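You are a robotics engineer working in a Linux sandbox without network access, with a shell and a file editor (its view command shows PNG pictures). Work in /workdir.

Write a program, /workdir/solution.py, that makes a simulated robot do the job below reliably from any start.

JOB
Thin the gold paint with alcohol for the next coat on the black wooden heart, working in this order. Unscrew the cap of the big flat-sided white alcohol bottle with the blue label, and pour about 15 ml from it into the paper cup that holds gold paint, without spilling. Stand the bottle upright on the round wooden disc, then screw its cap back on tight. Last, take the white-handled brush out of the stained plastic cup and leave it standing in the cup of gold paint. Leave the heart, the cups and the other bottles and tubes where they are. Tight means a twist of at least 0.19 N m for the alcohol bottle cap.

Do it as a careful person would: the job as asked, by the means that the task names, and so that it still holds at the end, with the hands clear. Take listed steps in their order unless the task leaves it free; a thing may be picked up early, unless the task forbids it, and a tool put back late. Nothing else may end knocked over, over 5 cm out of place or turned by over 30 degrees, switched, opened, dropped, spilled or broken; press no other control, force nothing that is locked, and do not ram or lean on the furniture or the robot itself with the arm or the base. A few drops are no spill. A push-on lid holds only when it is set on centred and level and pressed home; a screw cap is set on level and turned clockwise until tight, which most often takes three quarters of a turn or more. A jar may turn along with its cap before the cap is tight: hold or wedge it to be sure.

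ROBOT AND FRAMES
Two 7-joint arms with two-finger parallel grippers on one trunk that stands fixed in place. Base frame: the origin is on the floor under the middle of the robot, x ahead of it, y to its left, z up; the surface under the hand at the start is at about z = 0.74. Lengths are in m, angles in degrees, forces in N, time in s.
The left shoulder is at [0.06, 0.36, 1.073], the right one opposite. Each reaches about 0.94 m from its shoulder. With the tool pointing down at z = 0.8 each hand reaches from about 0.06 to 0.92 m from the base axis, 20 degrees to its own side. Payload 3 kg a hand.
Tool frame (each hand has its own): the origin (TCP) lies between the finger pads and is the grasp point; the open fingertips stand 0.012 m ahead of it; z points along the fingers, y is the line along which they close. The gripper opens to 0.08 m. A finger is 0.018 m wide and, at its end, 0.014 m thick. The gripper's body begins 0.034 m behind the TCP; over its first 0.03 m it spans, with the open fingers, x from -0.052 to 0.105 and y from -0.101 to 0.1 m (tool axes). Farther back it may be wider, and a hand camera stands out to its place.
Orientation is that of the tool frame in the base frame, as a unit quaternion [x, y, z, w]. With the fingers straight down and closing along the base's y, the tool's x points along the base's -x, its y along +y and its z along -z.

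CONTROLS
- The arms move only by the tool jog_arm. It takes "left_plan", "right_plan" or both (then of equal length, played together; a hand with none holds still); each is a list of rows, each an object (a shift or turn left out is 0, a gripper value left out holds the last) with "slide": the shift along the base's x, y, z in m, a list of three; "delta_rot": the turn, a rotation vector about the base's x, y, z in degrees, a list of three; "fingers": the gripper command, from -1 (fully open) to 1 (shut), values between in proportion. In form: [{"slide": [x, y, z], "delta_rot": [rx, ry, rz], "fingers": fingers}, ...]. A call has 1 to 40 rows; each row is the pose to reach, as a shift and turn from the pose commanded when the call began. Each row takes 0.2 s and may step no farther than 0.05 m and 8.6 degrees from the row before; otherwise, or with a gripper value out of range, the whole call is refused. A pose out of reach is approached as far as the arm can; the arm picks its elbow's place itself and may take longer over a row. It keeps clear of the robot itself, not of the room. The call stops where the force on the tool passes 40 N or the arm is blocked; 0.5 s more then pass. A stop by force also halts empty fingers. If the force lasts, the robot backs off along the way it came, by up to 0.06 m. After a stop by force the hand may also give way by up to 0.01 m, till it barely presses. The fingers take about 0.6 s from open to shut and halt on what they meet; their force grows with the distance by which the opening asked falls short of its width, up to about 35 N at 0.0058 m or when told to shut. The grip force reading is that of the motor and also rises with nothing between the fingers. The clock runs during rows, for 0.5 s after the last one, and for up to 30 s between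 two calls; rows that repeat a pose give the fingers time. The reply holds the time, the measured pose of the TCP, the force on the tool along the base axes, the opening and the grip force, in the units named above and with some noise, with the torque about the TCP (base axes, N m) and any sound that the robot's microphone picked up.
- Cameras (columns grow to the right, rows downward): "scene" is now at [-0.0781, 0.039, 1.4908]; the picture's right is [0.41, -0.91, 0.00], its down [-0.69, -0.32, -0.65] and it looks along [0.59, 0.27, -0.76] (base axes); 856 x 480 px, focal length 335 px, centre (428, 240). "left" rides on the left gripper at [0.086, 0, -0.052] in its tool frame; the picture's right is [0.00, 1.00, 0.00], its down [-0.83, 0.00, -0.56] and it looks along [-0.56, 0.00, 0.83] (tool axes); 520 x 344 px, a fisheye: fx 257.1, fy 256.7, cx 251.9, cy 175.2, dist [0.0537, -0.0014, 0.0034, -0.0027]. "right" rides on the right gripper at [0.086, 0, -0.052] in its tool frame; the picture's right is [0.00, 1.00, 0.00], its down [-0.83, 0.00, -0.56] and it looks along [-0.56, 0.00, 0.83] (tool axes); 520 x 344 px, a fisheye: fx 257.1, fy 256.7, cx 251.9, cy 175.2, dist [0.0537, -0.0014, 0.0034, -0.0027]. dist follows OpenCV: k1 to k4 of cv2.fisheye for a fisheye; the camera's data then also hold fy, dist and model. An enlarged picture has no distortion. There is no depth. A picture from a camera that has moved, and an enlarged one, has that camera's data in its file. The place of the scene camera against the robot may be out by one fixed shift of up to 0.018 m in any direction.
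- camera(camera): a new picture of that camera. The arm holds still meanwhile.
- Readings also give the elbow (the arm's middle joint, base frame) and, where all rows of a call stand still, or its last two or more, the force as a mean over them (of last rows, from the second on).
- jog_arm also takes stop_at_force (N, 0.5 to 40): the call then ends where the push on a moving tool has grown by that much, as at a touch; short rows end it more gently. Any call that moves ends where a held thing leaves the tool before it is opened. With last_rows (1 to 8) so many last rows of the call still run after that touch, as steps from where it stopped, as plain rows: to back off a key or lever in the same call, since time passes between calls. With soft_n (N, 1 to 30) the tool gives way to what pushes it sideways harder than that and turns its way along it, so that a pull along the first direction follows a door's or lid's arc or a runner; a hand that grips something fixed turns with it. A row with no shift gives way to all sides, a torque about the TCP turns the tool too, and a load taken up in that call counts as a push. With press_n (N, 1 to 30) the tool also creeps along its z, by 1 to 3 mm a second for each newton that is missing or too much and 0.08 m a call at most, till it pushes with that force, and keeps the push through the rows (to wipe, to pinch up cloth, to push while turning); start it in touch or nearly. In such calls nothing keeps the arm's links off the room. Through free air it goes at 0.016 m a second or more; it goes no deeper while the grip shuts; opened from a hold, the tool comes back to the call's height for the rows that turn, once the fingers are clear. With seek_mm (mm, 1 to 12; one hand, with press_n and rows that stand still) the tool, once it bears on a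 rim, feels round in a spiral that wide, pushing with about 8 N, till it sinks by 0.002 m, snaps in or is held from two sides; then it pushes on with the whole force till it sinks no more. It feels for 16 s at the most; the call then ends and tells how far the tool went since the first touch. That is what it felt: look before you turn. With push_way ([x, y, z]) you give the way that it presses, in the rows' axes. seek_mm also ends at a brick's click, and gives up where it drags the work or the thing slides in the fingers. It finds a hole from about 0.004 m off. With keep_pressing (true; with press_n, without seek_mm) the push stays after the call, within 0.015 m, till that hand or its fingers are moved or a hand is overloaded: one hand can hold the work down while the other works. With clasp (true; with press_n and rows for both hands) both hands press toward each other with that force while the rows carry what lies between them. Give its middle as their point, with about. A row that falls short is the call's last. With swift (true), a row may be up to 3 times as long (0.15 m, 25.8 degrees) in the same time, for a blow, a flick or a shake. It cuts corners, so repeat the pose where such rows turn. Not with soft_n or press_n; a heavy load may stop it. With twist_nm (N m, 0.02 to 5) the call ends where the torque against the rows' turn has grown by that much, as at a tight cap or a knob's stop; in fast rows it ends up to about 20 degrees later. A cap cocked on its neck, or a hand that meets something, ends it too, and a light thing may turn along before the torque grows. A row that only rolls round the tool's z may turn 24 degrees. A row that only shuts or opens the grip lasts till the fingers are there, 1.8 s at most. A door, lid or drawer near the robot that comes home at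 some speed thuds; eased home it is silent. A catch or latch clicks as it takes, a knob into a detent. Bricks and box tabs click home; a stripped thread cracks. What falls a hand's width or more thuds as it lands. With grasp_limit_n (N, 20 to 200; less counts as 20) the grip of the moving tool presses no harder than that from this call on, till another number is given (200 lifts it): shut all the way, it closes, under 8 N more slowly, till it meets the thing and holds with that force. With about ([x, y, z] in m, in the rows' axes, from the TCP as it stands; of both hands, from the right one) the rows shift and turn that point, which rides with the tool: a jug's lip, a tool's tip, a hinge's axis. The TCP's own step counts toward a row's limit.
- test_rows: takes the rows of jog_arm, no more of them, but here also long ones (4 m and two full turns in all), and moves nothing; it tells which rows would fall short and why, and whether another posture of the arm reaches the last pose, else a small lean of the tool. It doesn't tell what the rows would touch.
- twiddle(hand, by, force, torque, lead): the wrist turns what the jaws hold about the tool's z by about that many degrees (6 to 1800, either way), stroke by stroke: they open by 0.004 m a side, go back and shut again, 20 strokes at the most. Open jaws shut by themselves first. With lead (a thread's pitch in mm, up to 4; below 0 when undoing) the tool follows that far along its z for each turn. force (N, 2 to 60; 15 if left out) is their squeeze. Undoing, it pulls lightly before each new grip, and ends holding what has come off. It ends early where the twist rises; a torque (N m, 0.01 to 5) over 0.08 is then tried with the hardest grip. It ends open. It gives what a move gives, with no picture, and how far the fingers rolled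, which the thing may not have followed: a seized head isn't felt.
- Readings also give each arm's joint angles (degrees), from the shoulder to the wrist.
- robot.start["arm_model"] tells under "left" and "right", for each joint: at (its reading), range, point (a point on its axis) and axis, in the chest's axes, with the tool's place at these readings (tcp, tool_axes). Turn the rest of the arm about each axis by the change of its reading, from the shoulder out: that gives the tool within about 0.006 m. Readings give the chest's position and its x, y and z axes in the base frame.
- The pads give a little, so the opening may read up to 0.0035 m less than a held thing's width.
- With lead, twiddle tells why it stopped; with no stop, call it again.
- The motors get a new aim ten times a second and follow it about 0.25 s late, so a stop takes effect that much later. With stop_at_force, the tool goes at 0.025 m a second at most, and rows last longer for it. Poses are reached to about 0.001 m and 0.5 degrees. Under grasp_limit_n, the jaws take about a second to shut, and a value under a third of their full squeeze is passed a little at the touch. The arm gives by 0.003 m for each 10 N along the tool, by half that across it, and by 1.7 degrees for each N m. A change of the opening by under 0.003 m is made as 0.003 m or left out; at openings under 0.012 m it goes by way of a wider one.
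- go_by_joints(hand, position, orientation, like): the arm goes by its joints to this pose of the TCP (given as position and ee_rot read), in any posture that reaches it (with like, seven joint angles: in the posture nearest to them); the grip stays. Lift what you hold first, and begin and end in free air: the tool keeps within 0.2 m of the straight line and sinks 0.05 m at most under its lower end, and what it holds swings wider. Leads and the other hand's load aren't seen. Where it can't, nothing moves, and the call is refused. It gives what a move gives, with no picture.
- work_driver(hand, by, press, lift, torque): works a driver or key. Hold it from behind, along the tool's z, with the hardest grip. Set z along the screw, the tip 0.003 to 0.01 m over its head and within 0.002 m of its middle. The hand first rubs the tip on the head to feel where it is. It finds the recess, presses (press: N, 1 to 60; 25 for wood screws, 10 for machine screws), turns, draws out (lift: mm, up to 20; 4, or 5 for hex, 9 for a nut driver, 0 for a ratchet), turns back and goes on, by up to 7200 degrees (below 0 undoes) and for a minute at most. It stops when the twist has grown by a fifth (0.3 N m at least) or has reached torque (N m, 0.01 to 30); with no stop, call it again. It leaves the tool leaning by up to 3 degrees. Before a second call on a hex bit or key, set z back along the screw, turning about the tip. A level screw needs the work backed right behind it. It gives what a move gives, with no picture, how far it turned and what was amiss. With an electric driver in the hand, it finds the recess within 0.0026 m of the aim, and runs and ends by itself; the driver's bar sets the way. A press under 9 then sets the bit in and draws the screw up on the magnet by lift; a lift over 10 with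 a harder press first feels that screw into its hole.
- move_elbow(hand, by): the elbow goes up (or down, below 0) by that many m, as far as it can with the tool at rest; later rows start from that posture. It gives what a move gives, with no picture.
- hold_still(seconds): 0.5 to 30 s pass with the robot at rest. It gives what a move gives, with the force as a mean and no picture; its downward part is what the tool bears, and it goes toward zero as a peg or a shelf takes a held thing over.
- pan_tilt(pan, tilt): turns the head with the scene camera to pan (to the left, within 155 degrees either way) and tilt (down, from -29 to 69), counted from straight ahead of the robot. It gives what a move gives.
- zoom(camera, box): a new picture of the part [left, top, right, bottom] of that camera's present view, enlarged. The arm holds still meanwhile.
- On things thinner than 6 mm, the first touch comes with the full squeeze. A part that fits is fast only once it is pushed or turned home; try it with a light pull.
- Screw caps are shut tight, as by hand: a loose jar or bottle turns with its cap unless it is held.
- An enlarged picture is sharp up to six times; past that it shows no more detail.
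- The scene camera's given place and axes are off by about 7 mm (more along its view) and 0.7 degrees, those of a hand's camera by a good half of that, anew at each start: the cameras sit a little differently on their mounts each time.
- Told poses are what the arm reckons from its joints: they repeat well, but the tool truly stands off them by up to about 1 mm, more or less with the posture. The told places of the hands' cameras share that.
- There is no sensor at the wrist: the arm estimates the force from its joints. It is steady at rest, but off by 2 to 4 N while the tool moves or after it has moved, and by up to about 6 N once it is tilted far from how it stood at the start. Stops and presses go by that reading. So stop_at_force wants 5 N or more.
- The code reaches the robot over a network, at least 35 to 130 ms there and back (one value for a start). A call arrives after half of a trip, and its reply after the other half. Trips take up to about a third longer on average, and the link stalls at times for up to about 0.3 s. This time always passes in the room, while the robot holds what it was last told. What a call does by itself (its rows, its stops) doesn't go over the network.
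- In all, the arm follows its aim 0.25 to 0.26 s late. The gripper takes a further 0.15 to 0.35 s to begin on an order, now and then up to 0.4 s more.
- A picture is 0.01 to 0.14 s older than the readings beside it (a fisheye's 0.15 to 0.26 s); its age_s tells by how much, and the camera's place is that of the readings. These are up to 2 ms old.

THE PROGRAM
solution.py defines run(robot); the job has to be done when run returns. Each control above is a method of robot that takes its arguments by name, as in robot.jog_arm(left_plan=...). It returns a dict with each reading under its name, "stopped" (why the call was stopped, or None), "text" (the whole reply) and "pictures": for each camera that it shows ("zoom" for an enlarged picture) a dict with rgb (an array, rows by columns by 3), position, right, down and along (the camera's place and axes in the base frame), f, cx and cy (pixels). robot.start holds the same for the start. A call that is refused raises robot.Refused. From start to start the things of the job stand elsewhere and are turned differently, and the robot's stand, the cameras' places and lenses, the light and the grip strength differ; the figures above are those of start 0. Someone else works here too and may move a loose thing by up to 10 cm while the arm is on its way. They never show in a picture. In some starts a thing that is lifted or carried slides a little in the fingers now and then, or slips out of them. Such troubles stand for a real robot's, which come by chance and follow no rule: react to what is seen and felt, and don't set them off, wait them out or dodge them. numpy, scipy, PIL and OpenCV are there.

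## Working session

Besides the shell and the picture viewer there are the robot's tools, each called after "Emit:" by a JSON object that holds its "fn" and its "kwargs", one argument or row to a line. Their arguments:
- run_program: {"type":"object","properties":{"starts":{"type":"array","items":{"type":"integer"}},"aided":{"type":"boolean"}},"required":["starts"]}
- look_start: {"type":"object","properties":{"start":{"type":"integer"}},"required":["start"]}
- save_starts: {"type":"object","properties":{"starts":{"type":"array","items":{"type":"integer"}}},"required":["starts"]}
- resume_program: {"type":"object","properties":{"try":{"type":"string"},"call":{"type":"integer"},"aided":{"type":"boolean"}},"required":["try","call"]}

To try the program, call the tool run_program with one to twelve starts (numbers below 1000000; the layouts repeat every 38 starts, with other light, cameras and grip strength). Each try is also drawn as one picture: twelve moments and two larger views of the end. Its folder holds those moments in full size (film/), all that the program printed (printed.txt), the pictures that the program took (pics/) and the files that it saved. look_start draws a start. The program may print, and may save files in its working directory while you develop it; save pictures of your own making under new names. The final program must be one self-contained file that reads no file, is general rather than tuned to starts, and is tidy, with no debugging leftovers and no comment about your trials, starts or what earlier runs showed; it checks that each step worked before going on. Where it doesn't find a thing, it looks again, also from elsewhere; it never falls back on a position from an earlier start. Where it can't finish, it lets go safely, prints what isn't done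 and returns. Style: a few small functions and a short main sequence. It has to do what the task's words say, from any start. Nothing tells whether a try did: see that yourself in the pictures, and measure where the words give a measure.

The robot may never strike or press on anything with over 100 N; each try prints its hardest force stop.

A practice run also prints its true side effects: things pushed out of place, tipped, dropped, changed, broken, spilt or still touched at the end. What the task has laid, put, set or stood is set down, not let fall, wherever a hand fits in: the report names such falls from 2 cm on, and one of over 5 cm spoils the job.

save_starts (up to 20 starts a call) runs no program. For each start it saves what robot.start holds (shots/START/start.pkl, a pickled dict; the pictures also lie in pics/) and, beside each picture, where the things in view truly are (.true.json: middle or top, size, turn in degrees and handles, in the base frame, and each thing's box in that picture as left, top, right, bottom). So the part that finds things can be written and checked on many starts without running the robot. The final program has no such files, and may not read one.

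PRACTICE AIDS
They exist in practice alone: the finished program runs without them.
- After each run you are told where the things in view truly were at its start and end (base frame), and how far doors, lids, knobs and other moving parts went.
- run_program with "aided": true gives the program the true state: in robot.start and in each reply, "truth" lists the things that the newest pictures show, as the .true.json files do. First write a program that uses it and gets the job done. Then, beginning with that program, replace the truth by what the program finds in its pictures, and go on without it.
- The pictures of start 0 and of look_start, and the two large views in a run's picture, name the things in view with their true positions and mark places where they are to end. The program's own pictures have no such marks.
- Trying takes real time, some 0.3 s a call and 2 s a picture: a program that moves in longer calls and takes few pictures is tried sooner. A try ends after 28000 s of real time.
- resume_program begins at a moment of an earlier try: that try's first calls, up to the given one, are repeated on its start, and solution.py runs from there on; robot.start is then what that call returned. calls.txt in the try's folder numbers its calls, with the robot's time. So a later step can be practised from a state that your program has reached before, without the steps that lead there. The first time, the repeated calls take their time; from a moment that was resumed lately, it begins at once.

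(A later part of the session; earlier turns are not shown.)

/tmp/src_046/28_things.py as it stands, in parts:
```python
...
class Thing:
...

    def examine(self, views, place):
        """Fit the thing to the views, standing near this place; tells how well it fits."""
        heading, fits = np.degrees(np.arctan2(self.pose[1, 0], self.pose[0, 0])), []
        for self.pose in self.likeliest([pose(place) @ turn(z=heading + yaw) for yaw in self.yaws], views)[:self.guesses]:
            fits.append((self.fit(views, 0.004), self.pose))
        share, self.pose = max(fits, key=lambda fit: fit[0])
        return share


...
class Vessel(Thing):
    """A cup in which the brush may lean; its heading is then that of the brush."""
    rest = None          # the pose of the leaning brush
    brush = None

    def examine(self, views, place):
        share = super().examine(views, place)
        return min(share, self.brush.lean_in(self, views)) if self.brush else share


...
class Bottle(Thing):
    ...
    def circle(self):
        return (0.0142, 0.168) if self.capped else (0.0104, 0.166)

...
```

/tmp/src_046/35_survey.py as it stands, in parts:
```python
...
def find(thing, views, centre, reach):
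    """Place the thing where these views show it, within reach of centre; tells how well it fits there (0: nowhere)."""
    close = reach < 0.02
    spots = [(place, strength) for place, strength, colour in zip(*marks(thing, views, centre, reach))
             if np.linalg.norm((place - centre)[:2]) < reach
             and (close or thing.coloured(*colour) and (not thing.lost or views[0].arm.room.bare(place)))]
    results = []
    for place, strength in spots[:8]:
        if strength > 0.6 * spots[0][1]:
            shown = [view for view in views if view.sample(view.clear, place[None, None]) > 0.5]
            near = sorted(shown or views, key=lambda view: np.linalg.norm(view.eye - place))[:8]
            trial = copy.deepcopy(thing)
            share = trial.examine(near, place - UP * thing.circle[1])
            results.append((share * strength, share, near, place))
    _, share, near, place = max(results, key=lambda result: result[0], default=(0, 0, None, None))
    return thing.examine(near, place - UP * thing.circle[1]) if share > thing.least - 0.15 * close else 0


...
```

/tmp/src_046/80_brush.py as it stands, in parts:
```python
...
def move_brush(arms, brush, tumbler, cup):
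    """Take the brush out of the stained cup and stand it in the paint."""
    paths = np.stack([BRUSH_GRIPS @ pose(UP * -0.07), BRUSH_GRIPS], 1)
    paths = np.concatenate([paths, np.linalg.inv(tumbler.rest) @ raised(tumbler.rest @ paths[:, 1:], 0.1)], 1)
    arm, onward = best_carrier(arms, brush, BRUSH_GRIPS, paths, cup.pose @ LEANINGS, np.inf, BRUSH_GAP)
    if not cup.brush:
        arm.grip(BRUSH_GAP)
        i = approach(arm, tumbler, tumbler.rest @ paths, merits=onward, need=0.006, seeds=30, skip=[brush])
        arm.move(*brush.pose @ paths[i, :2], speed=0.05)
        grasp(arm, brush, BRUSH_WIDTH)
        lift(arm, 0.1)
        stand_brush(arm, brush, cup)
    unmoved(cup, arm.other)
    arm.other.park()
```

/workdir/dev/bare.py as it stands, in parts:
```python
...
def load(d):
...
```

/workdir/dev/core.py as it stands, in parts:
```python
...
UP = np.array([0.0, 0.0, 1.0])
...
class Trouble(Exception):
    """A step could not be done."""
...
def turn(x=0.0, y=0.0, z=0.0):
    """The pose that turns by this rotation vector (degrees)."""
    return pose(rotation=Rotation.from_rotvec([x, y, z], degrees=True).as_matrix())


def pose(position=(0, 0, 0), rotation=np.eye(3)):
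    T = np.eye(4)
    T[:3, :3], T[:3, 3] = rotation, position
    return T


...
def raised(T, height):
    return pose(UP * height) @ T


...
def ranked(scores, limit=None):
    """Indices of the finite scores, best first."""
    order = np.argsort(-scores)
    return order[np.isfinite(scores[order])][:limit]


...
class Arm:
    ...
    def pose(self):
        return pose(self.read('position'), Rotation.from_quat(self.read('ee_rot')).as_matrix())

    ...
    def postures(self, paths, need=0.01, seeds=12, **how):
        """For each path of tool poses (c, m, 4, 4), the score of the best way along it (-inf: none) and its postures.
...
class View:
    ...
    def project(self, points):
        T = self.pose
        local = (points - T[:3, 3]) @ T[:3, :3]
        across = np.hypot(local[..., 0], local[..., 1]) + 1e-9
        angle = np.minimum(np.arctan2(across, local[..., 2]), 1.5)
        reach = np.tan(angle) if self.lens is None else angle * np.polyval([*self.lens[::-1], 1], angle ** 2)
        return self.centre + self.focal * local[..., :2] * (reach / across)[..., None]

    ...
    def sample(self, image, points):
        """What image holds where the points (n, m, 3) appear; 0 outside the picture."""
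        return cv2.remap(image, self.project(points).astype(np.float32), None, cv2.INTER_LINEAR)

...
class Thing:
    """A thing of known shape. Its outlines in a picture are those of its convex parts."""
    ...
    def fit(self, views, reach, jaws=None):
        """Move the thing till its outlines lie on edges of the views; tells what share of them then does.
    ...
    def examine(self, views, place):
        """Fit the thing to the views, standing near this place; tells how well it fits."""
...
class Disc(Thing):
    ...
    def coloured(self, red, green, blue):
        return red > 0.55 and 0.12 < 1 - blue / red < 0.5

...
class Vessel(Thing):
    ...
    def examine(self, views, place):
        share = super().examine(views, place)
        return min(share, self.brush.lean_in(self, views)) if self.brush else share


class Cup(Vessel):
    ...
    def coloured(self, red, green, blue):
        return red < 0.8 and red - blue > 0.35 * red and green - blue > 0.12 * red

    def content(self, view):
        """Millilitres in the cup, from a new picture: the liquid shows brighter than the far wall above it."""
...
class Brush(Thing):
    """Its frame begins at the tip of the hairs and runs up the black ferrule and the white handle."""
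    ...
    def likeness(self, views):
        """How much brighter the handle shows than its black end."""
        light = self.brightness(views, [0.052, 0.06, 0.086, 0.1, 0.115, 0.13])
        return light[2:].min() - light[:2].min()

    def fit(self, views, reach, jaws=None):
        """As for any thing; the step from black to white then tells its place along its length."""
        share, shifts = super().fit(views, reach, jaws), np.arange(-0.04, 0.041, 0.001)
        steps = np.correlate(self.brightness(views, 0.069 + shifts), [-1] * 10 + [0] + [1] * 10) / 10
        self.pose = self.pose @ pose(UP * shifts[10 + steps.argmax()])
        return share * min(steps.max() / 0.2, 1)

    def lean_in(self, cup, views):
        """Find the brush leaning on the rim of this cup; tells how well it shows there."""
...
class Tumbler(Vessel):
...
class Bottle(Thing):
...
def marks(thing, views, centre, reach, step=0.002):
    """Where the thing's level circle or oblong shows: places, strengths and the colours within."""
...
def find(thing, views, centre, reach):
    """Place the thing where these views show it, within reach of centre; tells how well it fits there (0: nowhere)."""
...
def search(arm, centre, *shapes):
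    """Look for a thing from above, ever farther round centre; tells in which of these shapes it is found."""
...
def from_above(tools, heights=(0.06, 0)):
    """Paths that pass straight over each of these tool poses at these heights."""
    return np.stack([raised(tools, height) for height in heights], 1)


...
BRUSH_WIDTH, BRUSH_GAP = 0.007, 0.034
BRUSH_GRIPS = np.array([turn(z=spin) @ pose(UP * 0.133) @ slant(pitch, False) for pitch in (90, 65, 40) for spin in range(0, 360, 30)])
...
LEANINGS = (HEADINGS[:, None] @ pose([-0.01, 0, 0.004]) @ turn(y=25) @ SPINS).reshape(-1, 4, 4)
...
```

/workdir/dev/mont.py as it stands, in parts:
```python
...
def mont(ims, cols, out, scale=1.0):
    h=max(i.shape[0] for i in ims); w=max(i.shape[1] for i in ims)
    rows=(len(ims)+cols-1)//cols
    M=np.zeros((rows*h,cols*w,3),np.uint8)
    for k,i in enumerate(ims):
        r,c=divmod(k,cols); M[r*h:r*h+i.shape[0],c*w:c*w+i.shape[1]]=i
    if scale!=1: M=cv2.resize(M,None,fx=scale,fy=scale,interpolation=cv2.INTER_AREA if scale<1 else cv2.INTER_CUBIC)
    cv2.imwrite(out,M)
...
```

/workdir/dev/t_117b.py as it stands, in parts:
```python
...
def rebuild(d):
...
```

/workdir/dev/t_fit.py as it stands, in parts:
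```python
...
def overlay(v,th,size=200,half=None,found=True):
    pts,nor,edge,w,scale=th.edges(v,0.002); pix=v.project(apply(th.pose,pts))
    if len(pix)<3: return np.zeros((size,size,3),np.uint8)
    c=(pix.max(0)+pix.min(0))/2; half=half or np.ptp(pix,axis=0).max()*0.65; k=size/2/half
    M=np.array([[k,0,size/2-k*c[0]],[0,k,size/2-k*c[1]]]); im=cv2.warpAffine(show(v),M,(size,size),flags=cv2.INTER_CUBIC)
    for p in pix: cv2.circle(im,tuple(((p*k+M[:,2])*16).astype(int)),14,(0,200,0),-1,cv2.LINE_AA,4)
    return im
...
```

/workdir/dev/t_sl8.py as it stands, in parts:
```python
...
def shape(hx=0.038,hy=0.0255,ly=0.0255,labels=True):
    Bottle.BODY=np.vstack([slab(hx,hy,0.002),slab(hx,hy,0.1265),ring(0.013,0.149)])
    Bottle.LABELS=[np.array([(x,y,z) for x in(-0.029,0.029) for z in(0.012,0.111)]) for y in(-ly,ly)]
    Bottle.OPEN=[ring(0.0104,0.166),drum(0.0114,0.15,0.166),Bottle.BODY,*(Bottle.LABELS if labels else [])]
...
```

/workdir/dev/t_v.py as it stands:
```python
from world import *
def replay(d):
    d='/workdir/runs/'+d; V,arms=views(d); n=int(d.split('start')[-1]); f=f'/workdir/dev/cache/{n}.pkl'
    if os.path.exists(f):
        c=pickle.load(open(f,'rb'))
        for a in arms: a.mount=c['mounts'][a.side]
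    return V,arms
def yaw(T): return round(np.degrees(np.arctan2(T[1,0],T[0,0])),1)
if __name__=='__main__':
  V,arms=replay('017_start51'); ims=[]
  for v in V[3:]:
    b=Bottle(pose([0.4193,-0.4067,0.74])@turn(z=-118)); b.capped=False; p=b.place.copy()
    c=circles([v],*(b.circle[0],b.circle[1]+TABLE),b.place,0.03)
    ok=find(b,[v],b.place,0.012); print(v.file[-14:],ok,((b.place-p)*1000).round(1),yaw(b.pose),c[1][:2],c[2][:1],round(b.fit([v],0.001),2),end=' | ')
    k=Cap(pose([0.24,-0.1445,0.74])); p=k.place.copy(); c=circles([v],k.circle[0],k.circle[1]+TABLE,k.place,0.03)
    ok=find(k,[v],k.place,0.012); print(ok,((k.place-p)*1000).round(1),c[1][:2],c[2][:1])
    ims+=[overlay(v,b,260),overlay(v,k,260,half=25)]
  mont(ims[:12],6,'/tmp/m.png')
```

```bash
cd /workdir/dev; cat > t_114b.py <<'EOF'
from bare import *
view,dum,sides=load('047_start114'); N=sorted(sides)
st=[[view(N[k+3*i+j]) for j in range(3)] for k in(1,29) for i in range(9)]
views=[v for s in st for v in s[:2]]
tumbler,brush=Tumbler(),Brush(); tumbler.brush=brush
print(find(tumbler,views,np.array([0.62,0,0]),0.64),tumbler.place.round(3),brush.pose.round(3))
near=sorted([v for v in views if v.sample(v.clear,np.array([[[0.788,0.375,0.8]]]))>0.5],key=lambda v:np.linalg.norm(v.eye-[0.788,0.375,0.8]))[:8]
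ims=[overlay(v,brush,400) for v in near[:6]]
mont(ims,3,'/tmp/m.png')
for place,s,c in list(zip(*marks(tumbler,views,np.array([0.62,0,0]),0.64)))[:40]:
    if tumbler.coloured(*c): print(place.round(3),round(float(s),2),c.round(2))
EOF
time /tmp/py t_114b.py
```

```text
0.6274673 [0.788 0.374 0.74 ] [[-0.58  -0.738 -0.344  0.797]
 [ 0.645 -0.674  0.36   0.364]
 [-0.498 -0.012  0.867  0.745]
 [ 0.     0.     0.     1.   ]]
[0.712 0.296 0.801] 0.67 [0.3  0.3  0.28]
[0.788 0.374 0.801] 0.56 [0.62 0.58 0.57]
[1.02  0.13  0.801] 0.25 [0.34 0.34 0.33]
[0.87  0.094 0.801] 0.24 [0.72 0.7  0.67]
[0.826 0.542 0.801] 0.23 [0.74 0.76 0.8 ]
[1.062 0.15  0.801] 0.23 [0.84 0.84 0.81]
[1.008 0.12  0.801] 0.22 [0.31 0.31 0.29]
[ 1.138 -0.314  0.801] 0.22 [0.85 0.82 0.79]
real	0m13.987s
user	0m13.108s
sys	0m1.583s
```

View /tmp/m.png

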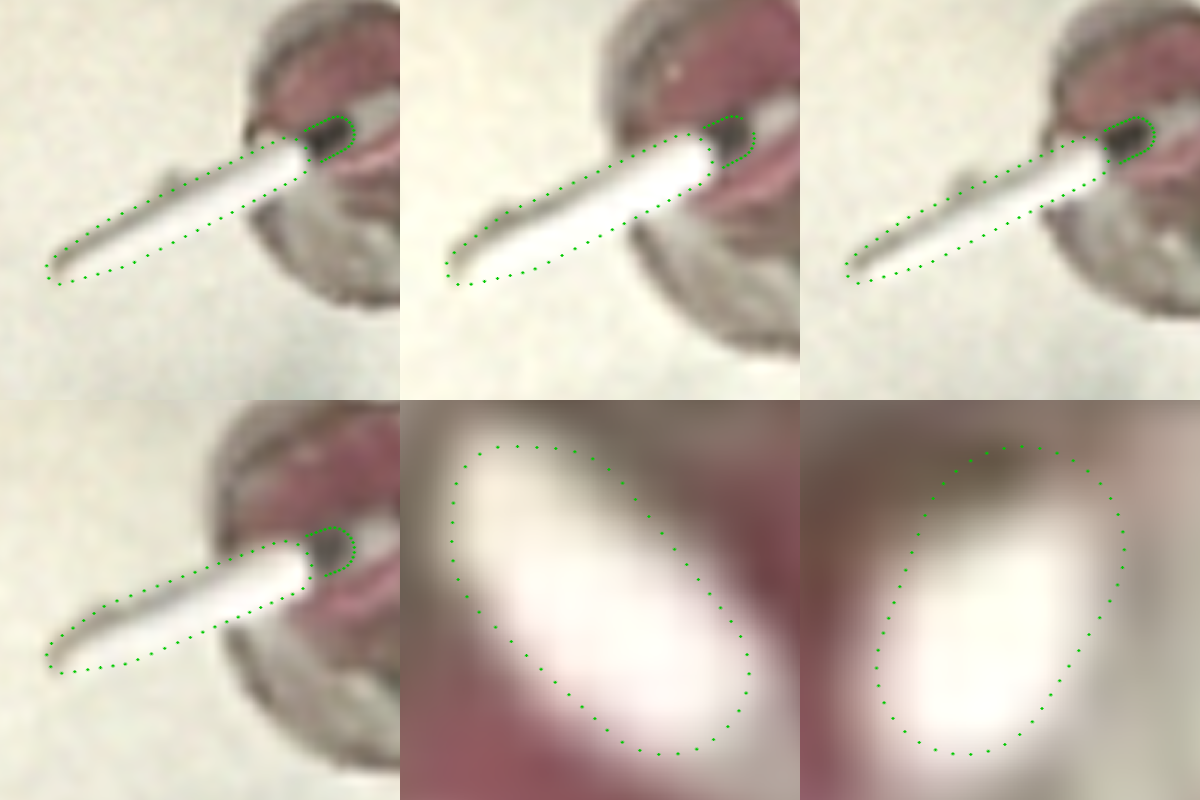

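```bash
cd /workdir/dev; cat > t_114c.py <<'EOF'
from t_117b import *
arms,T=rebuild('047_start114'); bottle,cup,disc,brush,tumbler=[T[k] for k in('bottle','cup','disc','brush','tumbler')]
room=arms[0].room; bottle.pose=pose(disc.top)
view,dum,sides=load('047_start114'); N=sorted(sides)
print([(n,sides[n][1][0]) for n in N[:58]])
st=[[view(N[k+3*i+j]) for j in range(3)] for k in(1,29) for i in range(9)]
views=[v for s in st for v in s[:2]]; tumbler.brush=brush
for th in (Bottle(),Cup(),Disc(),tumbler): print(th.name,find(th,views,np.array([0.62,0,0]),0.64),th.place.round(3))
paths = np.stack([BRUSH_GRIPS @ pose(UP * -0.07), BRUSH_GRIPS], 1)
paths = np.concatenate([paths, np.linalg.inv(tumbler.rest) @ raised(tumbler.rest @ paths[:, 1:], 0.1)], 1)
arm=arms[1]
for need in (0.007,0.003):
    sc=arm.postures(brush.pose@paths,need,20,skip=[brush],opening=BRUSH_GAP)[0]; print(arm.side,need,sc.round(1))
sc=arm.postures(brush.pose@paths,need,20,skip=[brush],opening=BRUSH_GAP)[0]
for i in ranked(sc,8):
    e=arm.postures(from_above(cup.pose@LEANINGS@BRUSH_GRIPS[i]),0.012,6,skip=[brush],opening=BRUSH_GAP)[0]; print('  ',i,np.isfinite(e).sum(),e.max())
EOF
time /tmp/py t_114c.py; sed -n 1,140p ../runs/047_start114/calls.txt | awk '{printf "%s %s %s; ", $1,$2,substr($4,1,4)}' | tail -c 900; cat ../src/70_close.py
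```

```text
[(100, 'r'), (105, 'r'), (108, 'r'), (112, 'r'), (119, 'r'), (123, 'r'), (126, 'r'), (130, 'r'), (133, 'r'), (137, 'r'), (141, 'r'), (145, 'r'), (148, 'r'), (154, 'r'), (157, 'r'), (161, 'r'), (167, 'r'), (170, 'r'), (173, 'r'), (179, 'r'), (182, 'r'), (186, 'r'), (190, 'r'), (194, 'r'), (197, 'r'), (203, 'r'), (206, 'r'), (209, 'r'), (216, 'l'), (221, 'l'), (224, 'l'), (227, 'l'), (230, 'l'), (234, 'l'), (237, 'l'), (241, 'l'), (245, 'l'), (248, 'l'), (253, 'l'), (257, 'l'), (260, 'l'), (263, 'l'), (266, 'l'), (270, 'l'), (274, 'l'), (277, 'l'), (280, 'l'), (285, 'l'), (288, 'l'), (291, 'l'), (294, 'l'), (298, 'l'), (301, 'l'), (305, 'l'), (308, 'l'), (311, 'l'), (322, 'l'), (323, 'l')]
alcohol bottle 1 [0.818 0.558 0.74 ]
cup of gold paint 1 [0.54  0.194 0.74 ]
wooden disc 1 [ 0.524 -0.096  0.74 ]
stained cup with the brush 1 [0.788 0.374 0.74 ]
left 0.007 [ 0.7  1.1  1.2  0.8  1.5  1.5  0.8  1.5  1.5 -inf  1.5  1.5  0.5  1.1  1.4  1.5 -inf  0.8 -inf -inf -inf -inf  1.   0.9  0.5 -inf -inf -inf -inf -inf -inf
 -inf -inf -inf -inf -inf]
left 0.003 [ 0.7  1.   1.2  0.9  1.5  1.5  0.8  1.5  1.5  0.6  1.5  1.5  0.4  1.1  1.4  1.5 -inf  0.8 -inf -inf -inf -inf  1.2  0.9  0.2 -inf -inf -inf -inf -inf -inf
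 -inf -inf -inf -inf -inf]
   8 38 1.516124211824591
   7 32 1.5217513683368455
   10 39 1.5225017182895368
   5 32 1.5251514516977294
   11 33 1.5168316902199903
   4 38 1.5238955503806708
   15 27 1.503055587753064
   14 35 1.5264909903830368
.6 go_b; 83 75.5 go_b; 84 76.5 go_b; 85 78.9 hold; 86 79.0 came; 87 81.9 go_b; 88 83.1 go_b; 89 84.3 hold; 90 84.5 came; 91 85.4 jog_; 92 86.5 hold; 93 86.7 came; 94 88.5 jog_; 95 89.7 hold; 96 89.8 came; 97 92.1 go_b; 98 94.2 go_b; 99 96.4 go_b; 100 97.7 go_b; 101 98.9 hold; 102 99.0 came; 103 100.1 jog_; 104 101.3 hold; 105 101.4 came; 106 102.7 jog_; 107 103.8 hold; 108 103.9 came; 109 106.8 go_b; 110 108.0 hold; 111 108.1 came; 112 109.2 jog_; 113 110.3 hold; 114 110.4 came; 115 112.3 jog_; 116 113.4 hold; 117 113.6 came; 118 116.2 go_b; 119 117.3 go_b; 120 118.5 hold; 121 118.6 came; 122 120.5 jog_; 123 121.6 hold; 124 121.8 came; 125 122.9 jog_; 126 124.1 hold; 127 124.2 came; 128 126.5 go_b; 129 128.7 go_b; 130 130.6 go_b; 131 131.8 hold; 132 131.9 came; 133 133.0 jog_; 134 134.2 hold; 135 134.3 came; 136 135.4 jog_; 137 136.5 hold; 138 136.7 came; 139 139.2 go_b; 140 142.1 go_b; 

# ---------------------------------------------------------------- capping

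TIGHT = 0.3       # N m
ASIDE = np.vstack([np.zeros(3), ring(0.0012, count=6), ring(0.0024, count=11)])


def capping_plan(arms, bottle, cap):
    """The arm that screws the cap on, its pitch, and how the other one steadies the bottle (None: it can't).

    A cap that lies out of such an arm's reach is first passed on to it."""
    users = cappers(arms, bottle, bottle.pose)
    for _ in range(3):
        able = [user for user in users if bottle.capped or picking(*user, cap, cap.place[None])[0]]
        for arm, pitch in able:
            team = best_team([arm.other], bottle, [pitch])
            if team:
                return arm, pitch, team
        if able:
            return *able[0], None
        helpers = itertools.product([users[0][0], users[0][0].other] if users else [], PITCHES)
        helper = next((helper for helper in helpers if picking(*helper, cap, cap.place[None])[0]), None)
        if helper:
            pick_cap(*helper, cap)
            lay_down(helper[0], cap, users)
    raise Trouble('no hand reaches both the cap and the bottle')


def pick_cap(arm, pitch, cap):
    grips = cap_grips([pitch])
    arm.grip(0.05)
    i = approach(arm, cap, from_above(grips), need=0.006, seeds=40)
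    grasp_from_above(arm, cap, grips[i], CAP_WIDTH)
    arm.room.things.remove(cap)
    lift(arm, 0.06)


def set_cap_on(arm, bottle, cap, arc):
    """Lower the held cap over the neck; where it lands on the neck's rim, try again a little aside."""
    if slid(arm, arm.look(cap)[1]):
        raise Trouble('the cap has slid in the fingers')
    seat = bottle.pose @ arc[2]
    seat[:2, 3] += (bottle.top - (seat @ arm.grasp)[:3, 3])[:2]
    arm.move(raised(seat, 0.03), raised(seat, 0.018), speed=0.03)
    for aside in ASIDE:
        arm.move(pose(aside + 0.016 * UP) @ seat, speed=0.02)
        arm.lower(0.018)
        if arm.pose[2, 3] < seat[2, 3] + 0.008:
            bottle.pose = pose((cap.place - bottle.top) * [1, 1, 0]) @ bottle.pose
            arm.held, bottle.capped = None, True
            return
        arm.move(raised(arm.pose, 0.005), speed=0.02)
    lift(arm, 0.04)
    raise Trouble('the cap does not go over the neck')


def turned_along(bottle, *views):
    """Whether the bottle followed a stroke, from views before it, at its end and back at its start.

    If it did, it looks from the stroke's end as it did before; if not, it does so from the start."""
    hull = cv2.convexHull(np.int32(views[0].project(apply(bottle.pose, bottle.BODY))))
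    mask = cv2.fillConvexPoly(np.zeros_like(views[0].depth), hull, 1) * np.min([view.clear for view in views], 0)
    before, *later = (blur(light, 1.5) - blur(light, 6) for light in (np.log(view.grey + 12) for view in views))
    end, start = (cv2.matchTemplate(np.pad(image, 12), before, cv2.TM_CCORR_NORMED, mask=mask).max() for image in later)
    return end > start + 0.1


def screw_on(arm, bottle, arc):
    """Turn the cap stroke by stroke till it stalls twice running.

    A bottle that no hand steadies is watched, and pressed down from when it first turns along."""
    span, arc, seen = -difference(arc[2], arc[-2])[1][2], bottle.pose @ arc, Bottle(bottle.pose)
    alone, pressed, stalls = arm.other.held is not bottle, False, 0
    start = alone and arm.picture()
    for _ in range(int(2 * THREAD / span)):
        twist(arm, bottle, -span, pressed, spin=15, twist_nm=TIGHT)
        stroke, end = np.clip(-difference(arc[2], arm.pose)[1][2], 0, span), alone and arm.picture()
        arm.grip(CAP_GAP)
        arm.move(*raised(arc[2 + int(4 * stroke / span):1:-1], 0.002), speed=0.05, spin=40)
        before, start = start, alone and arm.picture()
        if alone and turned_along(seen, before, end, start):
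            seen.pose, stroke = seen.pose @ turn(z=-stroke), 0
        bottle.wound += stroke
        stalls = stalls + 1 if stroke < 15 and pressed == alone else 0
        if stalls == 2:
            return
        pressed = alone and (pressed or stroke < span - 12)
    raise Trouble('the cap does not get tight')


def close_bottle(arms, bottle, cap, cup, disc):
    """Screw the cap back on, and see that the bottle then still stands on the disc."""
    if not disc.bears(bottle):
        stand_on_disc(arms, bottle, cup, disc)
    arm, pitch, team = capping_plan(arms, bottle, cap)
    if not bottle.capped:
        pick_cap(arm, pitch, cap)
    arc = steady(*team, bottle, [pitch]) if team else over_cap(arm, bottle, [pitch])
    if bottle.capped:
        arm.grip(CAP_GAP)
        arm.move(*bottle.pose @ arc[:3], speed=0.05)
    else:
        set_cap_on(arm, bottle, cap, arc)
    screw_on(arm, bottle, arc)
    if bottle.wound < 200:
        unscrew(arm, bottle, cap, arc)
        raise Trouble('the cap sat crooked')
    arm.move(raised(arm.pose, 0.04), speed=0.05)
    let_go(arm.other)
    unmoved(bottle, arm)
    arm.park()
    if not disc.bears(bottle):
        raise Trouble('the bottle has come off the disc')
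    print(f'Capped: it turns no farther after {bottle.wound:.0f} degrees.')
real	0m25.932s
user	0m26.765s
sys	0m0.408s
```

```bash
cd /workdir/dev; cat > t_114d.py <<'EOF'
from bare import *
import copy
view,dum,sides=load('047_start114'); N=sorted(sides)
print({s:(a.mount[:3,3]*1000).round(1) for s,a in dum.items()})
st=[[view(N[k+3*i+j]) for j in range(3)] for k in(1,29) for i in range(9)]
views=[v for s in st for v in s[:2]]
ims=[]
for place,s,c in list(zip(*marks(Tumbler(),views,np.array([0.62,0,0]),0.64)))[:6]:
    t,b=Tumbler(),Brush(); t.brush=b
    shown=[v for v in views if v.sample(v.clear,place[None,None])>0.5]; near=sorted(shown,key=lambda v:np.linalg.norm(v.eye-place))[:8]
    own=Thing.examine(t,near,place-UP*0.061); l=b.lean_in(t,near); f=Thing.fit(copy.deepcopy(b),near,0.003)
    print(place.round(3),round(float(s),2),c.round(3),t.coloured(*c),'own',round(own,2),'lean',round(l,2),'fit',round(f,2),'likeness',round(b.likeness(near),2),b.pose[:3,2].round(2))
    if t.coloured(*c): ims+=[overlay(v,b,400) for v in near[:3]]
mont(ims,3,'/tmp/m.png')
EOF
time /tmp/py t_114d.py; cat ../src/25_view.py | sed -n 1,106p
```

```text
{'left': array([2. , 2.8, 0.1]), 'right': array([-6.1,  1.4, -1.5])}
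[0.652 0.174 0.801] 0.73 [0.363 0.107 0.116] False own 0.6 lean 0.32 fit 0.44 likeness 0.16 [ 0.14 -0.47  0.87]
[0.538 0.196 0.801] 0.72 [0.485 0.336 0.192] False own 0.72 lean 0.28 fit 0.27 likeness 0.58 [-0.49  0.06  0.87]
[0.712 0.296 0.801] 0.67 [0.304 0.296 0.284] True own 0.53 lean 0.25 fit 0.5 likeness 0.12 [0.26 0.43 0.86]
[0.788 0.374 0.801] 0.56 [0.621 0.576 0.567] True own 0.63 lean 0.8 fit 0.81 likeness 0.58 [-0.34  0.36  0.87]
[1.002 0.176 0.801] 0.38 [0.249 0.209 0.21 ] False own 0.34 lean 0.34 fit 0.37 likeness 0.31 [0.01 0.46 0.89]
[0.988 0.096 0.801] 0.36 [0.127 0.127 0.115] False own 0.43 lean 0.07 fit 0.41 likeness 0.04 [0.35 0.33 0.88]


# ---------------------------------------------------------------- pictures

FAR = 9.0


def blur(image, sigma):
    return cv2.GaussianBlur(image, (0, 0), sigma)


class View:
    """A picture of a hand camera, and the way between its pixels and the base frame."""

    def __init__(self, picture, arm):
        self.arm, self.tool = arm, arm.pose
        axes = Rotation.from_matrix(np.column_stack([picture[k] for k in ('right', 'down', 'along')]))
        self.nominal = pose((self.tool @ CAMERA)[:3, 3], axes.as_matrix())
        self.focal = np.array([picture['f'], picture.get('fy') or picture['f']])
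        self.centre = np.array([picture['cx'], picture['cy']]) - 0.5
        self.lens = np.array(picture['dist']) if picture.get('model') == 'fisheye' else None
        self.rgb = np.ascontiguousarray(picture['rgb'], np.uint8)
        self.depth = self.free_depth()

    @property
    def colour(self):
        return np.float32(self.rgb)

    @property
    def grey(self):
        return self.colour.mean(2)

    @property
    def clear(self):
        return np.float32(self.depth == FAR)

    def soft(self):
        return blur(self.colour, 0.7 if self.lens is not None else 1.0)

    @property
    def pose(self):
        return self.nominal @ self.arm.mount

    @property
    def eye(self):
        return self.pose[:3, 3]

    def project(self, points):
        T = self.pose
        local = (points - T[:3, 3]) @ T[:3, :3]
        across = np.hypot(local[..., 0], local[..., 1]) + 1e-9
        angle = np.minimum(np.arctan2(across, local[..., 2]), 1.5)
        reach = np.tan(angle) if self.lens is None else angle * np.polyval([*self.lens[::-1], 1], angle ** 2)
        return self.centre + self.focal * local[..., :2] * (reach / across)[..., None]

    def bearings(self, pixels):
        """Directions of these pixels in the camera's own frame."""
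        flat = (pixels - self.centre) / self.focal
        reach = np.linalg.norm(flat, axis=-1, keepdims=True) + 1e-9
        angle = np.arctan(reach)
        for _ in range(0 if self.lens is None else 8):
            angle = reach / np.polyval([*self.lens[::-1], 1], angle ** 2)
        return np.concatenate([flat / reach * np.sin(angle), np.cos(angle)], -1)

    def sample(self, image, points):
        """What image holds where the points (n, m, 3) appear; 0 outside the picture."""
        return cv2.remap(image, self.project(points).astype(np.float32), None, cv2.INTER_LINEAR)

    def enlarged(self, point, radius):
        """A new, enlarged picture of what lies within radius of the point."""
        size = np.array(self.depth.shape[::-1])
        half = np.clip(self.focal[0] * radius / np.linalg.norm(point - self.eye), 44, size.min() / 2 - 1)
        middle = np.clip(self.project(point), half, size - half)
        box = [int(v) for v in (*middle - half, *middle + half)]
        return View(self.arm.robot.zoom(camera=self.arm.side, box=box)['pictures']['zoom'], self.arm)

    def papery(self):
        """1 where the picture is bright and has no colour of its own."""
        light = blur(self.colour, 1)
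        return ((light.min(2) > 0.8 * light.max(2)) & (light.mean(2) > 0.7 * np.percentile(self.grey, 95))
                & (light.mean(2) > 130)).astype(np.float32)

    def white(self):
        paper = self.colour[self.papery() * self.clear > 0]
        return np.median(paper, 0) if len(paper) > 500 else np.float32(200)

    def shades(self, points):
        """The colours at these points (n, m, 3), as shares of the paper's white."""
        return self.sample(self.soft, points) / self.white

    def free_depth(self):
        """How far each pixel sees before the robot or the lens's rim covers the room."""
        depth = np.zeros(self.rgb.shape[:2], np.float32)
        depth[2:-2, 2:-2] = FAR
        if self.lens is not None:
            depth[self.bearings(np.moveaxis(np.indices(depth.shape)[::-1], 0, -1))[..., 2] < 0.52] = 0
        for *centre, radius in np.vstack([self.arm.other.bulk(load=NO_LOAD) + [0, 0, 0, 0.004], self.arm.outline()]):
            along = unit(centre - self.eye)
            if along @ self.pose[:3, 2] > 0.3:
                across = unit(np.cross(along, [0.3, 0.5, 0.1]))
                edge = self.project(centre + ring(radius, count=12) @ [across, np.cross(along, across), along])
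                depth = np.minimum(depth, cv2.fillConvexPoly(np.full_like(depth, FAR), np.clip(edge, -9999, 9999).astype(np.int32),
                                                             np.linalg.norm(centre - self.eye) - radius / 2))
        return depth
real	0m11.821s
user	0m11.274s
sys	0m0.994s
```

View /tmp/m.png

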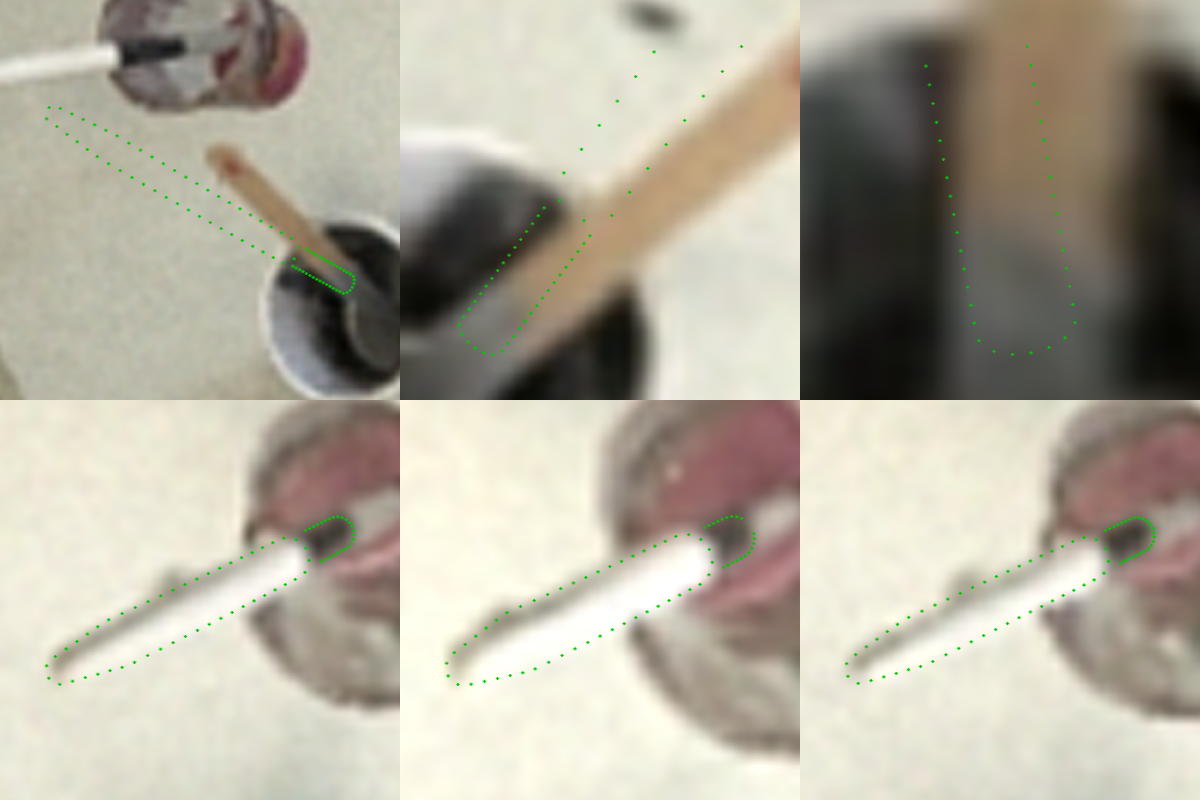

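```bash
cd /workdir/dev; cat > t_114e.py <<'EOF'
from bare import *
import copy
view,dum,sides=load('047_start114'); N=sorted(sides)
st=[[view(N[k+3*i+j]) for j in range(3)] for k in(1,29) for i in range(9)]
views=[v for s in st for v in s[:2]]
rng=np.random.default_rng(0); M={s:a.mount.copy() for s,a in dum.items()}; keep=[]
for k in range(10):
  for s,a in dum.items(): a.mount=M[s]@pose(rng.normal(0,0.0005,3))@turn(*rng.normal(0,0.05,3))
  out=[]
  for place in np.array([[0.712,0.296,0.801],[0.788,0.374,0.801]]):
    t,b=Tumbler(),Brush(); t.brush=b
    shown=[v for v in views if v.sample(v.clear,place[None,None])>0.5]; near=sorted(shown,key=lambda v:np.linalg.norm(v.eye-place))[:8]
    own=Thing.examine(t,near,place-UP*0.061); l=b.lean_in(t,near)
    out.append(f'own {own:.2f} lean {l:.2f} lik {b.likeness(near):.2f} dir {b.pose[:3,2].round(2)} at {b.place.round(3)}'); keep.append((l,b.pose,t.pose))
  print(' | '.join(out),flush=True)
pickle.dump(keep,open('/tmp/keep.pkl','wb'))
EOF
/tmp/py t_114e.py; cat > t_114f.py <<'EOF'
from t_117b import *
arms,T=rebuild('047_start114'); bottle,cup,disc,brush,tumbler=[T[k] for k in('bottle','cup','disc','brush','tumbler')]
room=arms[0].room; bottle.pose=pose(disc.top); keep=pickle.load(open('/tmp/keep.pkl','rb'))
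paths = np.stack([BRUSH_GRIPS @ pose(UP * -0.07), BRUSH_GRIPS], 1)
paths = np.concatenate([paths, np.linalg.inv(tumbler.rest) @ raised(tumbler.rest @ paths[:, 1:], 0.1)], 1)
for l,bp,tp in keep[:6]:
    brush.pose,tumbler.pose=bp,tp
    for arm in arms:
        t=time.time(); sc=arm.postures(brush.pose@paths,0.007,20,skip=[brush],opening=BRUSH_GAP)[0]; print(tp[:2,3].round(2),arm.side,np.isfinite(sc).sum(),round(time.time()-t,2))
EOF
/tmp/py t_114f.py; cat ../src/29_calibrate.py
```

```text
own 0.52 lean 0.48 lik 0.25 dir [0.31 0.42 0.85] at [0.7   0.285 0.745] | own 0.62 lean 0.77 lik 0.58 dir [-0.34  0.36  0.87] at [0.797 0.364 0.745]
own 0.51 lean 0.21 lik 0.11 dir [0.26 0.44 0.86] at [0.707 0.284 0.745] | own 0.54 lean 0.74 lik 0.60 dir [-0.35  0.36  0.87] at [0.796 0.365 0.745]
own 0.55 lean 0.24 lik 0.12 dir [0.26 0.43 0.87] at [0.709 0.284 0.745] | own 0.60 lean 0.83 lik 0.56 dir [-0.34  0.36  0.87] at [0.797 0.363 0.745]
own 0.51 lean 0.28 lik 0.14 dir [0.26 0.43 0.86] at [0.708 0.286 0.745] | own 0.60 lean 0.69 lik 0.61 dir [-0.34  0.36  0.87] at [0.797 0.365 0.745]
own 0.56 lean 0.25 lik 0.12 dir [0.25 0.43 0.87] at [0.709 0.283 0.745] | own 0.60 lean 0.77 lik 0.55 dir [-0.33  0.36  0.87] at [0.796 0.363 0.745]
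own 0.50 lean 0.51 lik 0.25 dir [0.3  0.43 0.85] at [0.7   0.285 0.745] | own 0.63 lean 0.76 lik 0.58 dir [-0.35  0.36  0.87] at [0.797 0.365 0.745]
own 0.53 lean 0.48 lik 0.25 dir [0.31 0.42 0.85] at [0.701 0.285 0.745] | own 0.63 lean 0.75 lik 0.58 dir [-0.34  0.36  0.87] at [0.797 0.364 0.745]
own 0.53 lean 0.49 lik 0.25 dir [0.31 0.43 0.85] at [0.7   0.285 0.745] | own 0.60 lean 0.70 lik 0.61 dir [-0.34  0.36  0.87] at [0.797 0.365 0.745]
own 0.56 lean 0.24 lik 0.12 dir [0.26 0.43 0.86] at [0.709 0.284 0.745] | own 0.58 lean 0.83 lik 0.59 dir [-0.34  0.36  0.87] at [0.797 0.363 0.745]
own 0.51 lean 0.23 lik 0.11 dir [0.26 0.43 0.86] at [0.708 0.284 0.745] | own 0.58 lean 0.75 lik 0.62 dir [-0.35  0.36  0.87] at [0.797 0.365 0.745]
[0.71 0.3 ] right 0 0.08
[0.71 0.3 ] left 19 0.24
[0.79 0.37] right 0 0.08
[0.79 0.37] left 16 0.24
[0.71 0.3 ] right 0 0.08
[0.71 0.3 ] left 15 0.24
[0.79 0.37] right 0 0.08
[0.79 0.37] left 16 0.23
[0.71 0.3 ] right 0 0.08
[0.71 0.3 ] left 15 0.24
[0.79 0.37] right 0 0.08
[0.79 0.37] left 17 0.25


# ---------------------------------------------------------------- calibration of the hand cameras

def pad_sighting(views):
    """Where the TCP is told to be and where the finger pads show it, both from the camera."""
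    view = copy.copy(views[0])
    view.rgb = np.percentile([v.rgb for v in views], 75, axis=0)
    view.soft = blur(view.colour, 0.7)
    view.depth = np.full_like(view.depth, FAR)
    points, normals = Pads(view.tool).outline(view)
    across, along = (np.arange(-span, span + 0.001, 0.0015) for span in (0.018, 0.036))
    shifts = np.array(list(itertools.product(across, across, along))) @ CAMERA[:3, :3].T
    pixels = view.project(apply(view.tool, points + shifts[:, None]))
    dark, bright = (cv2.remap(np.log(view.grey + 20), (pixels + k * normals).astype(np.float32), None, cv2.INTER_LINEAR)
                    for k in (-3, 3))
    pads = Pads(view.tool @ pose(shifts[(bright - dark).sum(1).argmax()]))
    if pads.fit([view], 0.002) < 0.55:
        raise Trouble(f'the {view.arm.side} camera does not show the finger pads well')
    return apply(np.linalg.inv(view.pose), np.array([view.tool[:3, 3], pads.place]))


def matched_rays(views):
    """For pairs of views, the bearings of the features that show in both."""
    sift, found, pairs = cv2.SIFT_create(contrastThreshold=0.02), [], []
    for view in views:
        large, mask = (cv2.resize(a.astype(np.uint8), None, fx=2, fy=2) for a in (view.grey, view.clear))
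        keys, looks = sift.detectAndCompute(large, mask)
        if len(keys) > 8:
            found.append((view, view.bearings(cv2.KeyPoint_convert(keys) / 2 - 0.375), looks))
    for (a, rays_a, looks_a), (b, rays_b, looks_b) in itertools.combinations(found, 2):
        if 0.1 < np.linalg.norm(a.eye - b.eye) < 0.5:
            i = np.array([(m.queryIdx, m.trainIdx) for m, n in cv2.BFMatcher().knnMatch(looks_a, looks_b, 2)
                          if m.distance < 0.75 * n.distance], int).reshape(-1, 2)
            pairs.append((a, b, rays_a[i[:, 0]], rays_b[i[:, 1]]))
    return pairs


def calibrate(views, arms):
    """Find how the cameras truly sit: their place from the pads, their turn from matched features."""
    sightings = [pad_sighting([view for view in views if view.arm is arm]) for arm in arms]
    pairs = matched_rays(views)

    def misses(x):
        for arm, (told, seen), spin in zip(arms, sightings, x.reshape(-1, 3)):
            arm.mount = pose(told) @ turn(*spin) @ pose(-seen)
        out = []
        for a, b, rays_a, rays_b in pairs:
            p, q, base = rays_a @ a.pose[:3, :3].T, rays_b @ b.pose[:3, :3].T, b.eye - a.eye
            m, n = np.cross(base, p), np.cross(base, q)
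            out.append(np.degrees((m * q).sum(1) / np.sqrt((m * m + n * n).sum(1))))
        return np.concatenate(out)

    x = np.zeros(3 * len(arms))
    for gate in (1.5, 0.5, 0.25):
        near = np.abs(misses(x)) < gate
        x = optimize.least_squares(lambda x: np.append(misses(x)[near], x / 10), x, loss='cauchy', f_scale=gate / 5).x
    misses(x)
```

```bash
cd /workdir; cat > /tmp/e4.py <<'EOF'
import sys; sys.path.insert(0,'/tmp'); from sub import *
sub('28_things.py','''    def examine(self, views, place):
        """Fit the thing to the views, standing''','''    def distinction(self, views):
        """How well it shows, beyond its outline, what sets it apart from things like it."""
        return 1.0

    def examine(self, views, place):
        """Fit the thing to the views, standing''')
sub('28_things.py','''    brush = None

    def examine''','''    brush = None

    def distinction(self, views):
        return self.brush.likeness(views) if self.brush else 1.0

    def examine''')
sub('35_survey.py',"results.append((share * strength, share, near, place))","results.append((max(share, 0) * strength * trial.distinction(near), share, near, place))")
sub('80_brush.py','''    if not cup.brush:
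''','''    if not cup.brush:
        if not np.isfinite(onward).any():
            search(arm, tumbler.top, tumbler)
            raise Trouble('no hand gets at the brush')
''')
EOF
python3 /tmp/e4.py; dev/build.sh; cd dev; cat > t_rank.py <<'EOF'
from bare import *
import copy
for run in sys.argv[1:]:
    view,dum,sides=load(run); N=sorted(sides)
    views=[view(N[k+3*i+j]) for k in(1,29) for i in range(9) for j in range(2)]; out=[]
    t=Tumbler(); t.brush=Brush(); centre=np.array([0.62,0,0])
    for thing in (t,Cup(),Bottle(),Disc()):
        spots=[(p,s) for p,s,c in zip(*marks(thing,views,centre,0.64)) if np.linalg.norm((p-centre)[:2])<0.64 and thing.coloured(*c)]; R=[]
        for p,s in spots[:8]:
            if s>0.6*spots[0][1]:
                shown=[v for v in views if v.sample(v.clear,p[None,None])>0.5]; near=sorted(shown or views,key=lambda v:np.linalg.norm(v.eye-p))[:8]
                tr=copy.deepcopy(thing); sh=tr.examine(near,p-UP*thing.circle[1]); R.append((round(float(max(sh,0)*s*tr.distinction(near)),2),round(float(sh),2),round(float(s),2),p[:2].round(2).tolist()))
        out.append(f'{thing.name[:4]} {sorted(R)[::-1][:2]}')
    print(run,' | '.join(out),flush=True)
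EOF
(timeout 170 /tmp/py t_rank.py 047_start114 047_start122 047_start155 047_start187 046_start146 046_start149 > /tmp/o1.txt 2>&1 & timeout 170 /tmp/py t_rank.py 046_start117 046_start136 042_start109 042_start110 042_start111 041_start104 041_start105 > /tmp/o2.txt 2>&1; wait); cat /tmp/o1.txt /tmp/o2.txt
```

```text
2085 solution.py
047_start114 stai [(0.2, 0.63, 0.56, [0.79, 0.37]), (0.02, 0.25, 0.67, [0.71, 0.3])] | cup  [(0.75, 0.94, 0.79, [0.54, 0.19])] | alco [(0.44, 0.74, 0.6, [0.82, 0.56])] | wood [(0.56, 0.7, 0.79, [0.52, -0.1])]
047_start122 stai [(0.27, 0.69, 0.6, [0.79, 0.37])] | cup  [(0.86, 1.0, 0.86, [0.67, 0.0])] | alco [(0.54, 0.77, 0.7, [0.96, 0.42])] | wood [(0.52, 0.69, 0.76, [0.36, 0.01])]
047_start155 stai [(0.23, 0.64, 0.6, [0.48, -0.41]), (0.06, 0.36, 0.65, [0.59, -0.4])] | cup  [(0.66, 0.85, 0.77, [0.74, -0.53])] | alco [(0.39, 0.62, 0.63, [0.31, -0.52])] | wood [(0.52, 0.7, 0.75, [0.91, -0.22])]
047_start187 stai [(0.24, 0.7, 0.6, [0.82, 0.41]), (0.04, 0.28, 0.67, [0.84, -0.36])] | cup  [(0.77, 0.94, 0.82, [0.46, 0.39])] | alco [(0.51, 0.67, 0.77, [0.96, 0.32]), (0.13, 0.26, 0.48, [0.98, -0.44])] | wood [(0.58, 0.75, 0.77, [0.25, 0.27])]
046_start146 stai [(0.34, 0.7, 0.6, [0.82, 0.21]), (0.12, 0.32, 0.72, [0.85, -0.56])] | cup  [(0.78, 0.92, 0.84, [0.53, 0.29])] | alco [(0.48, 0.69, 0.7, [0.95, 0.23])] | wood [(0.51, 0.66, 0.77, [0.23, 0.1])]
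046_start117 stai [(0.3, 0.65, 0.66, [0.48, -0.41]), (0.04, 0.34, 0.64, [0.59, -0.4])] | cup  [(0.68, 0.88, 0.77, [0.74, -0.53])] | alco [(0.4, 0.7, 0.57, [0.31, -0.52])] | wood [(0.52, 0.68, 0.77, [0.91, -0.22])]
046_start136 stai [(0.3, 0.71, 0.6, [0.82, -0.29]), (0.05, 0.4, 0.6, [0.71, -0.29])] | cup  [(0.71, 0.9, 0.79, [0.69, -0.41])] | alco [(0.43, 0.67, 0.65, [0.97, -0.39])] | wood [(0.56, 0.73, 0.77, [0.32, -0.36])]
042_start109 stai [(0.14, 0.63, 0.61, [0.79, 0.45])] | cup  [(0.83, 0.98, 0.84, [0.52, 0.31])] | alco [(0.45, 0.7, 0.65, [0.91, 0.5])] | wood [(0.54, 0.7, 0.77, [0.47, -0.08])]
042_start110 stai [(0.27, 0.63, 0.56, [0.82, 0.11]), (0.03, 0.29, 0.64, [0.71, 0.1])] | cup  [(0.58, 0.68, 0.85, [0.78, -0.0])] | alco [(0.37, 0.57, 0.65, [0.94, 0.15])] | wood [(0.48, 0.62, 0.78, [0.27, -0.07])]
042_start111 stai [(0.28, 0.63, 0.58, [0.82, 0.41]), (0.0, 0.1, 0.71, [0.85, -0.45])] | cup  [(0.76, 0.91, 0.83, [0.46, 0.39])] | alco [(0.47, 0.64, 0.73, [0.96, 0.32])] | wood [(0.56, 0.73, 0.78, [0.25, 0.26])]
041_start104 stai [(0.35, 0.67, 0.63, [0.82, 0.21]), (0.05, 0.29, 0.7, [0.84, -0.56])] | cup  [(0.8, 0.95, 0.85, [0.51, 0.32])] | alco [(0.51, 0.69, 0.75, [0.97, 0.32])] | wood [(0.55, 0.7, 0.78, [0.3, 0.19])]
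```

```bash
cd /workdir/dev; cat > t_dose.py <<'EOF'
from bare import *
import copy
run='047_start114'; view,dum,sides=load(run); N=sorted(sides)
cup=Cup(pose([0.539,0.196,0.74])); ims=[]; out=[]; first=None
for n in N:
    f,s=sides[n]
    if n<480 or 'zoom' not in f: continue
    for side in('left','right'):
        pass
    v=view(n,side='left'); px=v.project(cup.top-0.01*UP); size=np.array(v.depth.shape[::-1])
    if np.abs(px/size-0.5).max()<0.1 and v.focal[0]*0.045/np.linalg.norm(cup.top-v.eye)>0.3*size.min():
        if first is None: first=v; cup.fit([v],0.003)
        w=copy.copy(v); w.enlarged=lambda *a,v=v:v
        out.append((n,round(float(cup.content(w)),1))); ims.append(cv2.resize(v.rgb[...,::-1],(240,240)))
print(out); mont(ims[-14:],7,'/tmp/m.png')
EOF
timeout 60 /tmp/py t_dose.py
```

```text
[(487, 16.2), (494, 16.2), (500, 16.2), (507, 16.2), (513, 15.9), (519, 16.2), (526, 16.2), (532, 14.0), (538, 15.3), (544, 17.5), (551, 30.0), (557, 35.1)]
```

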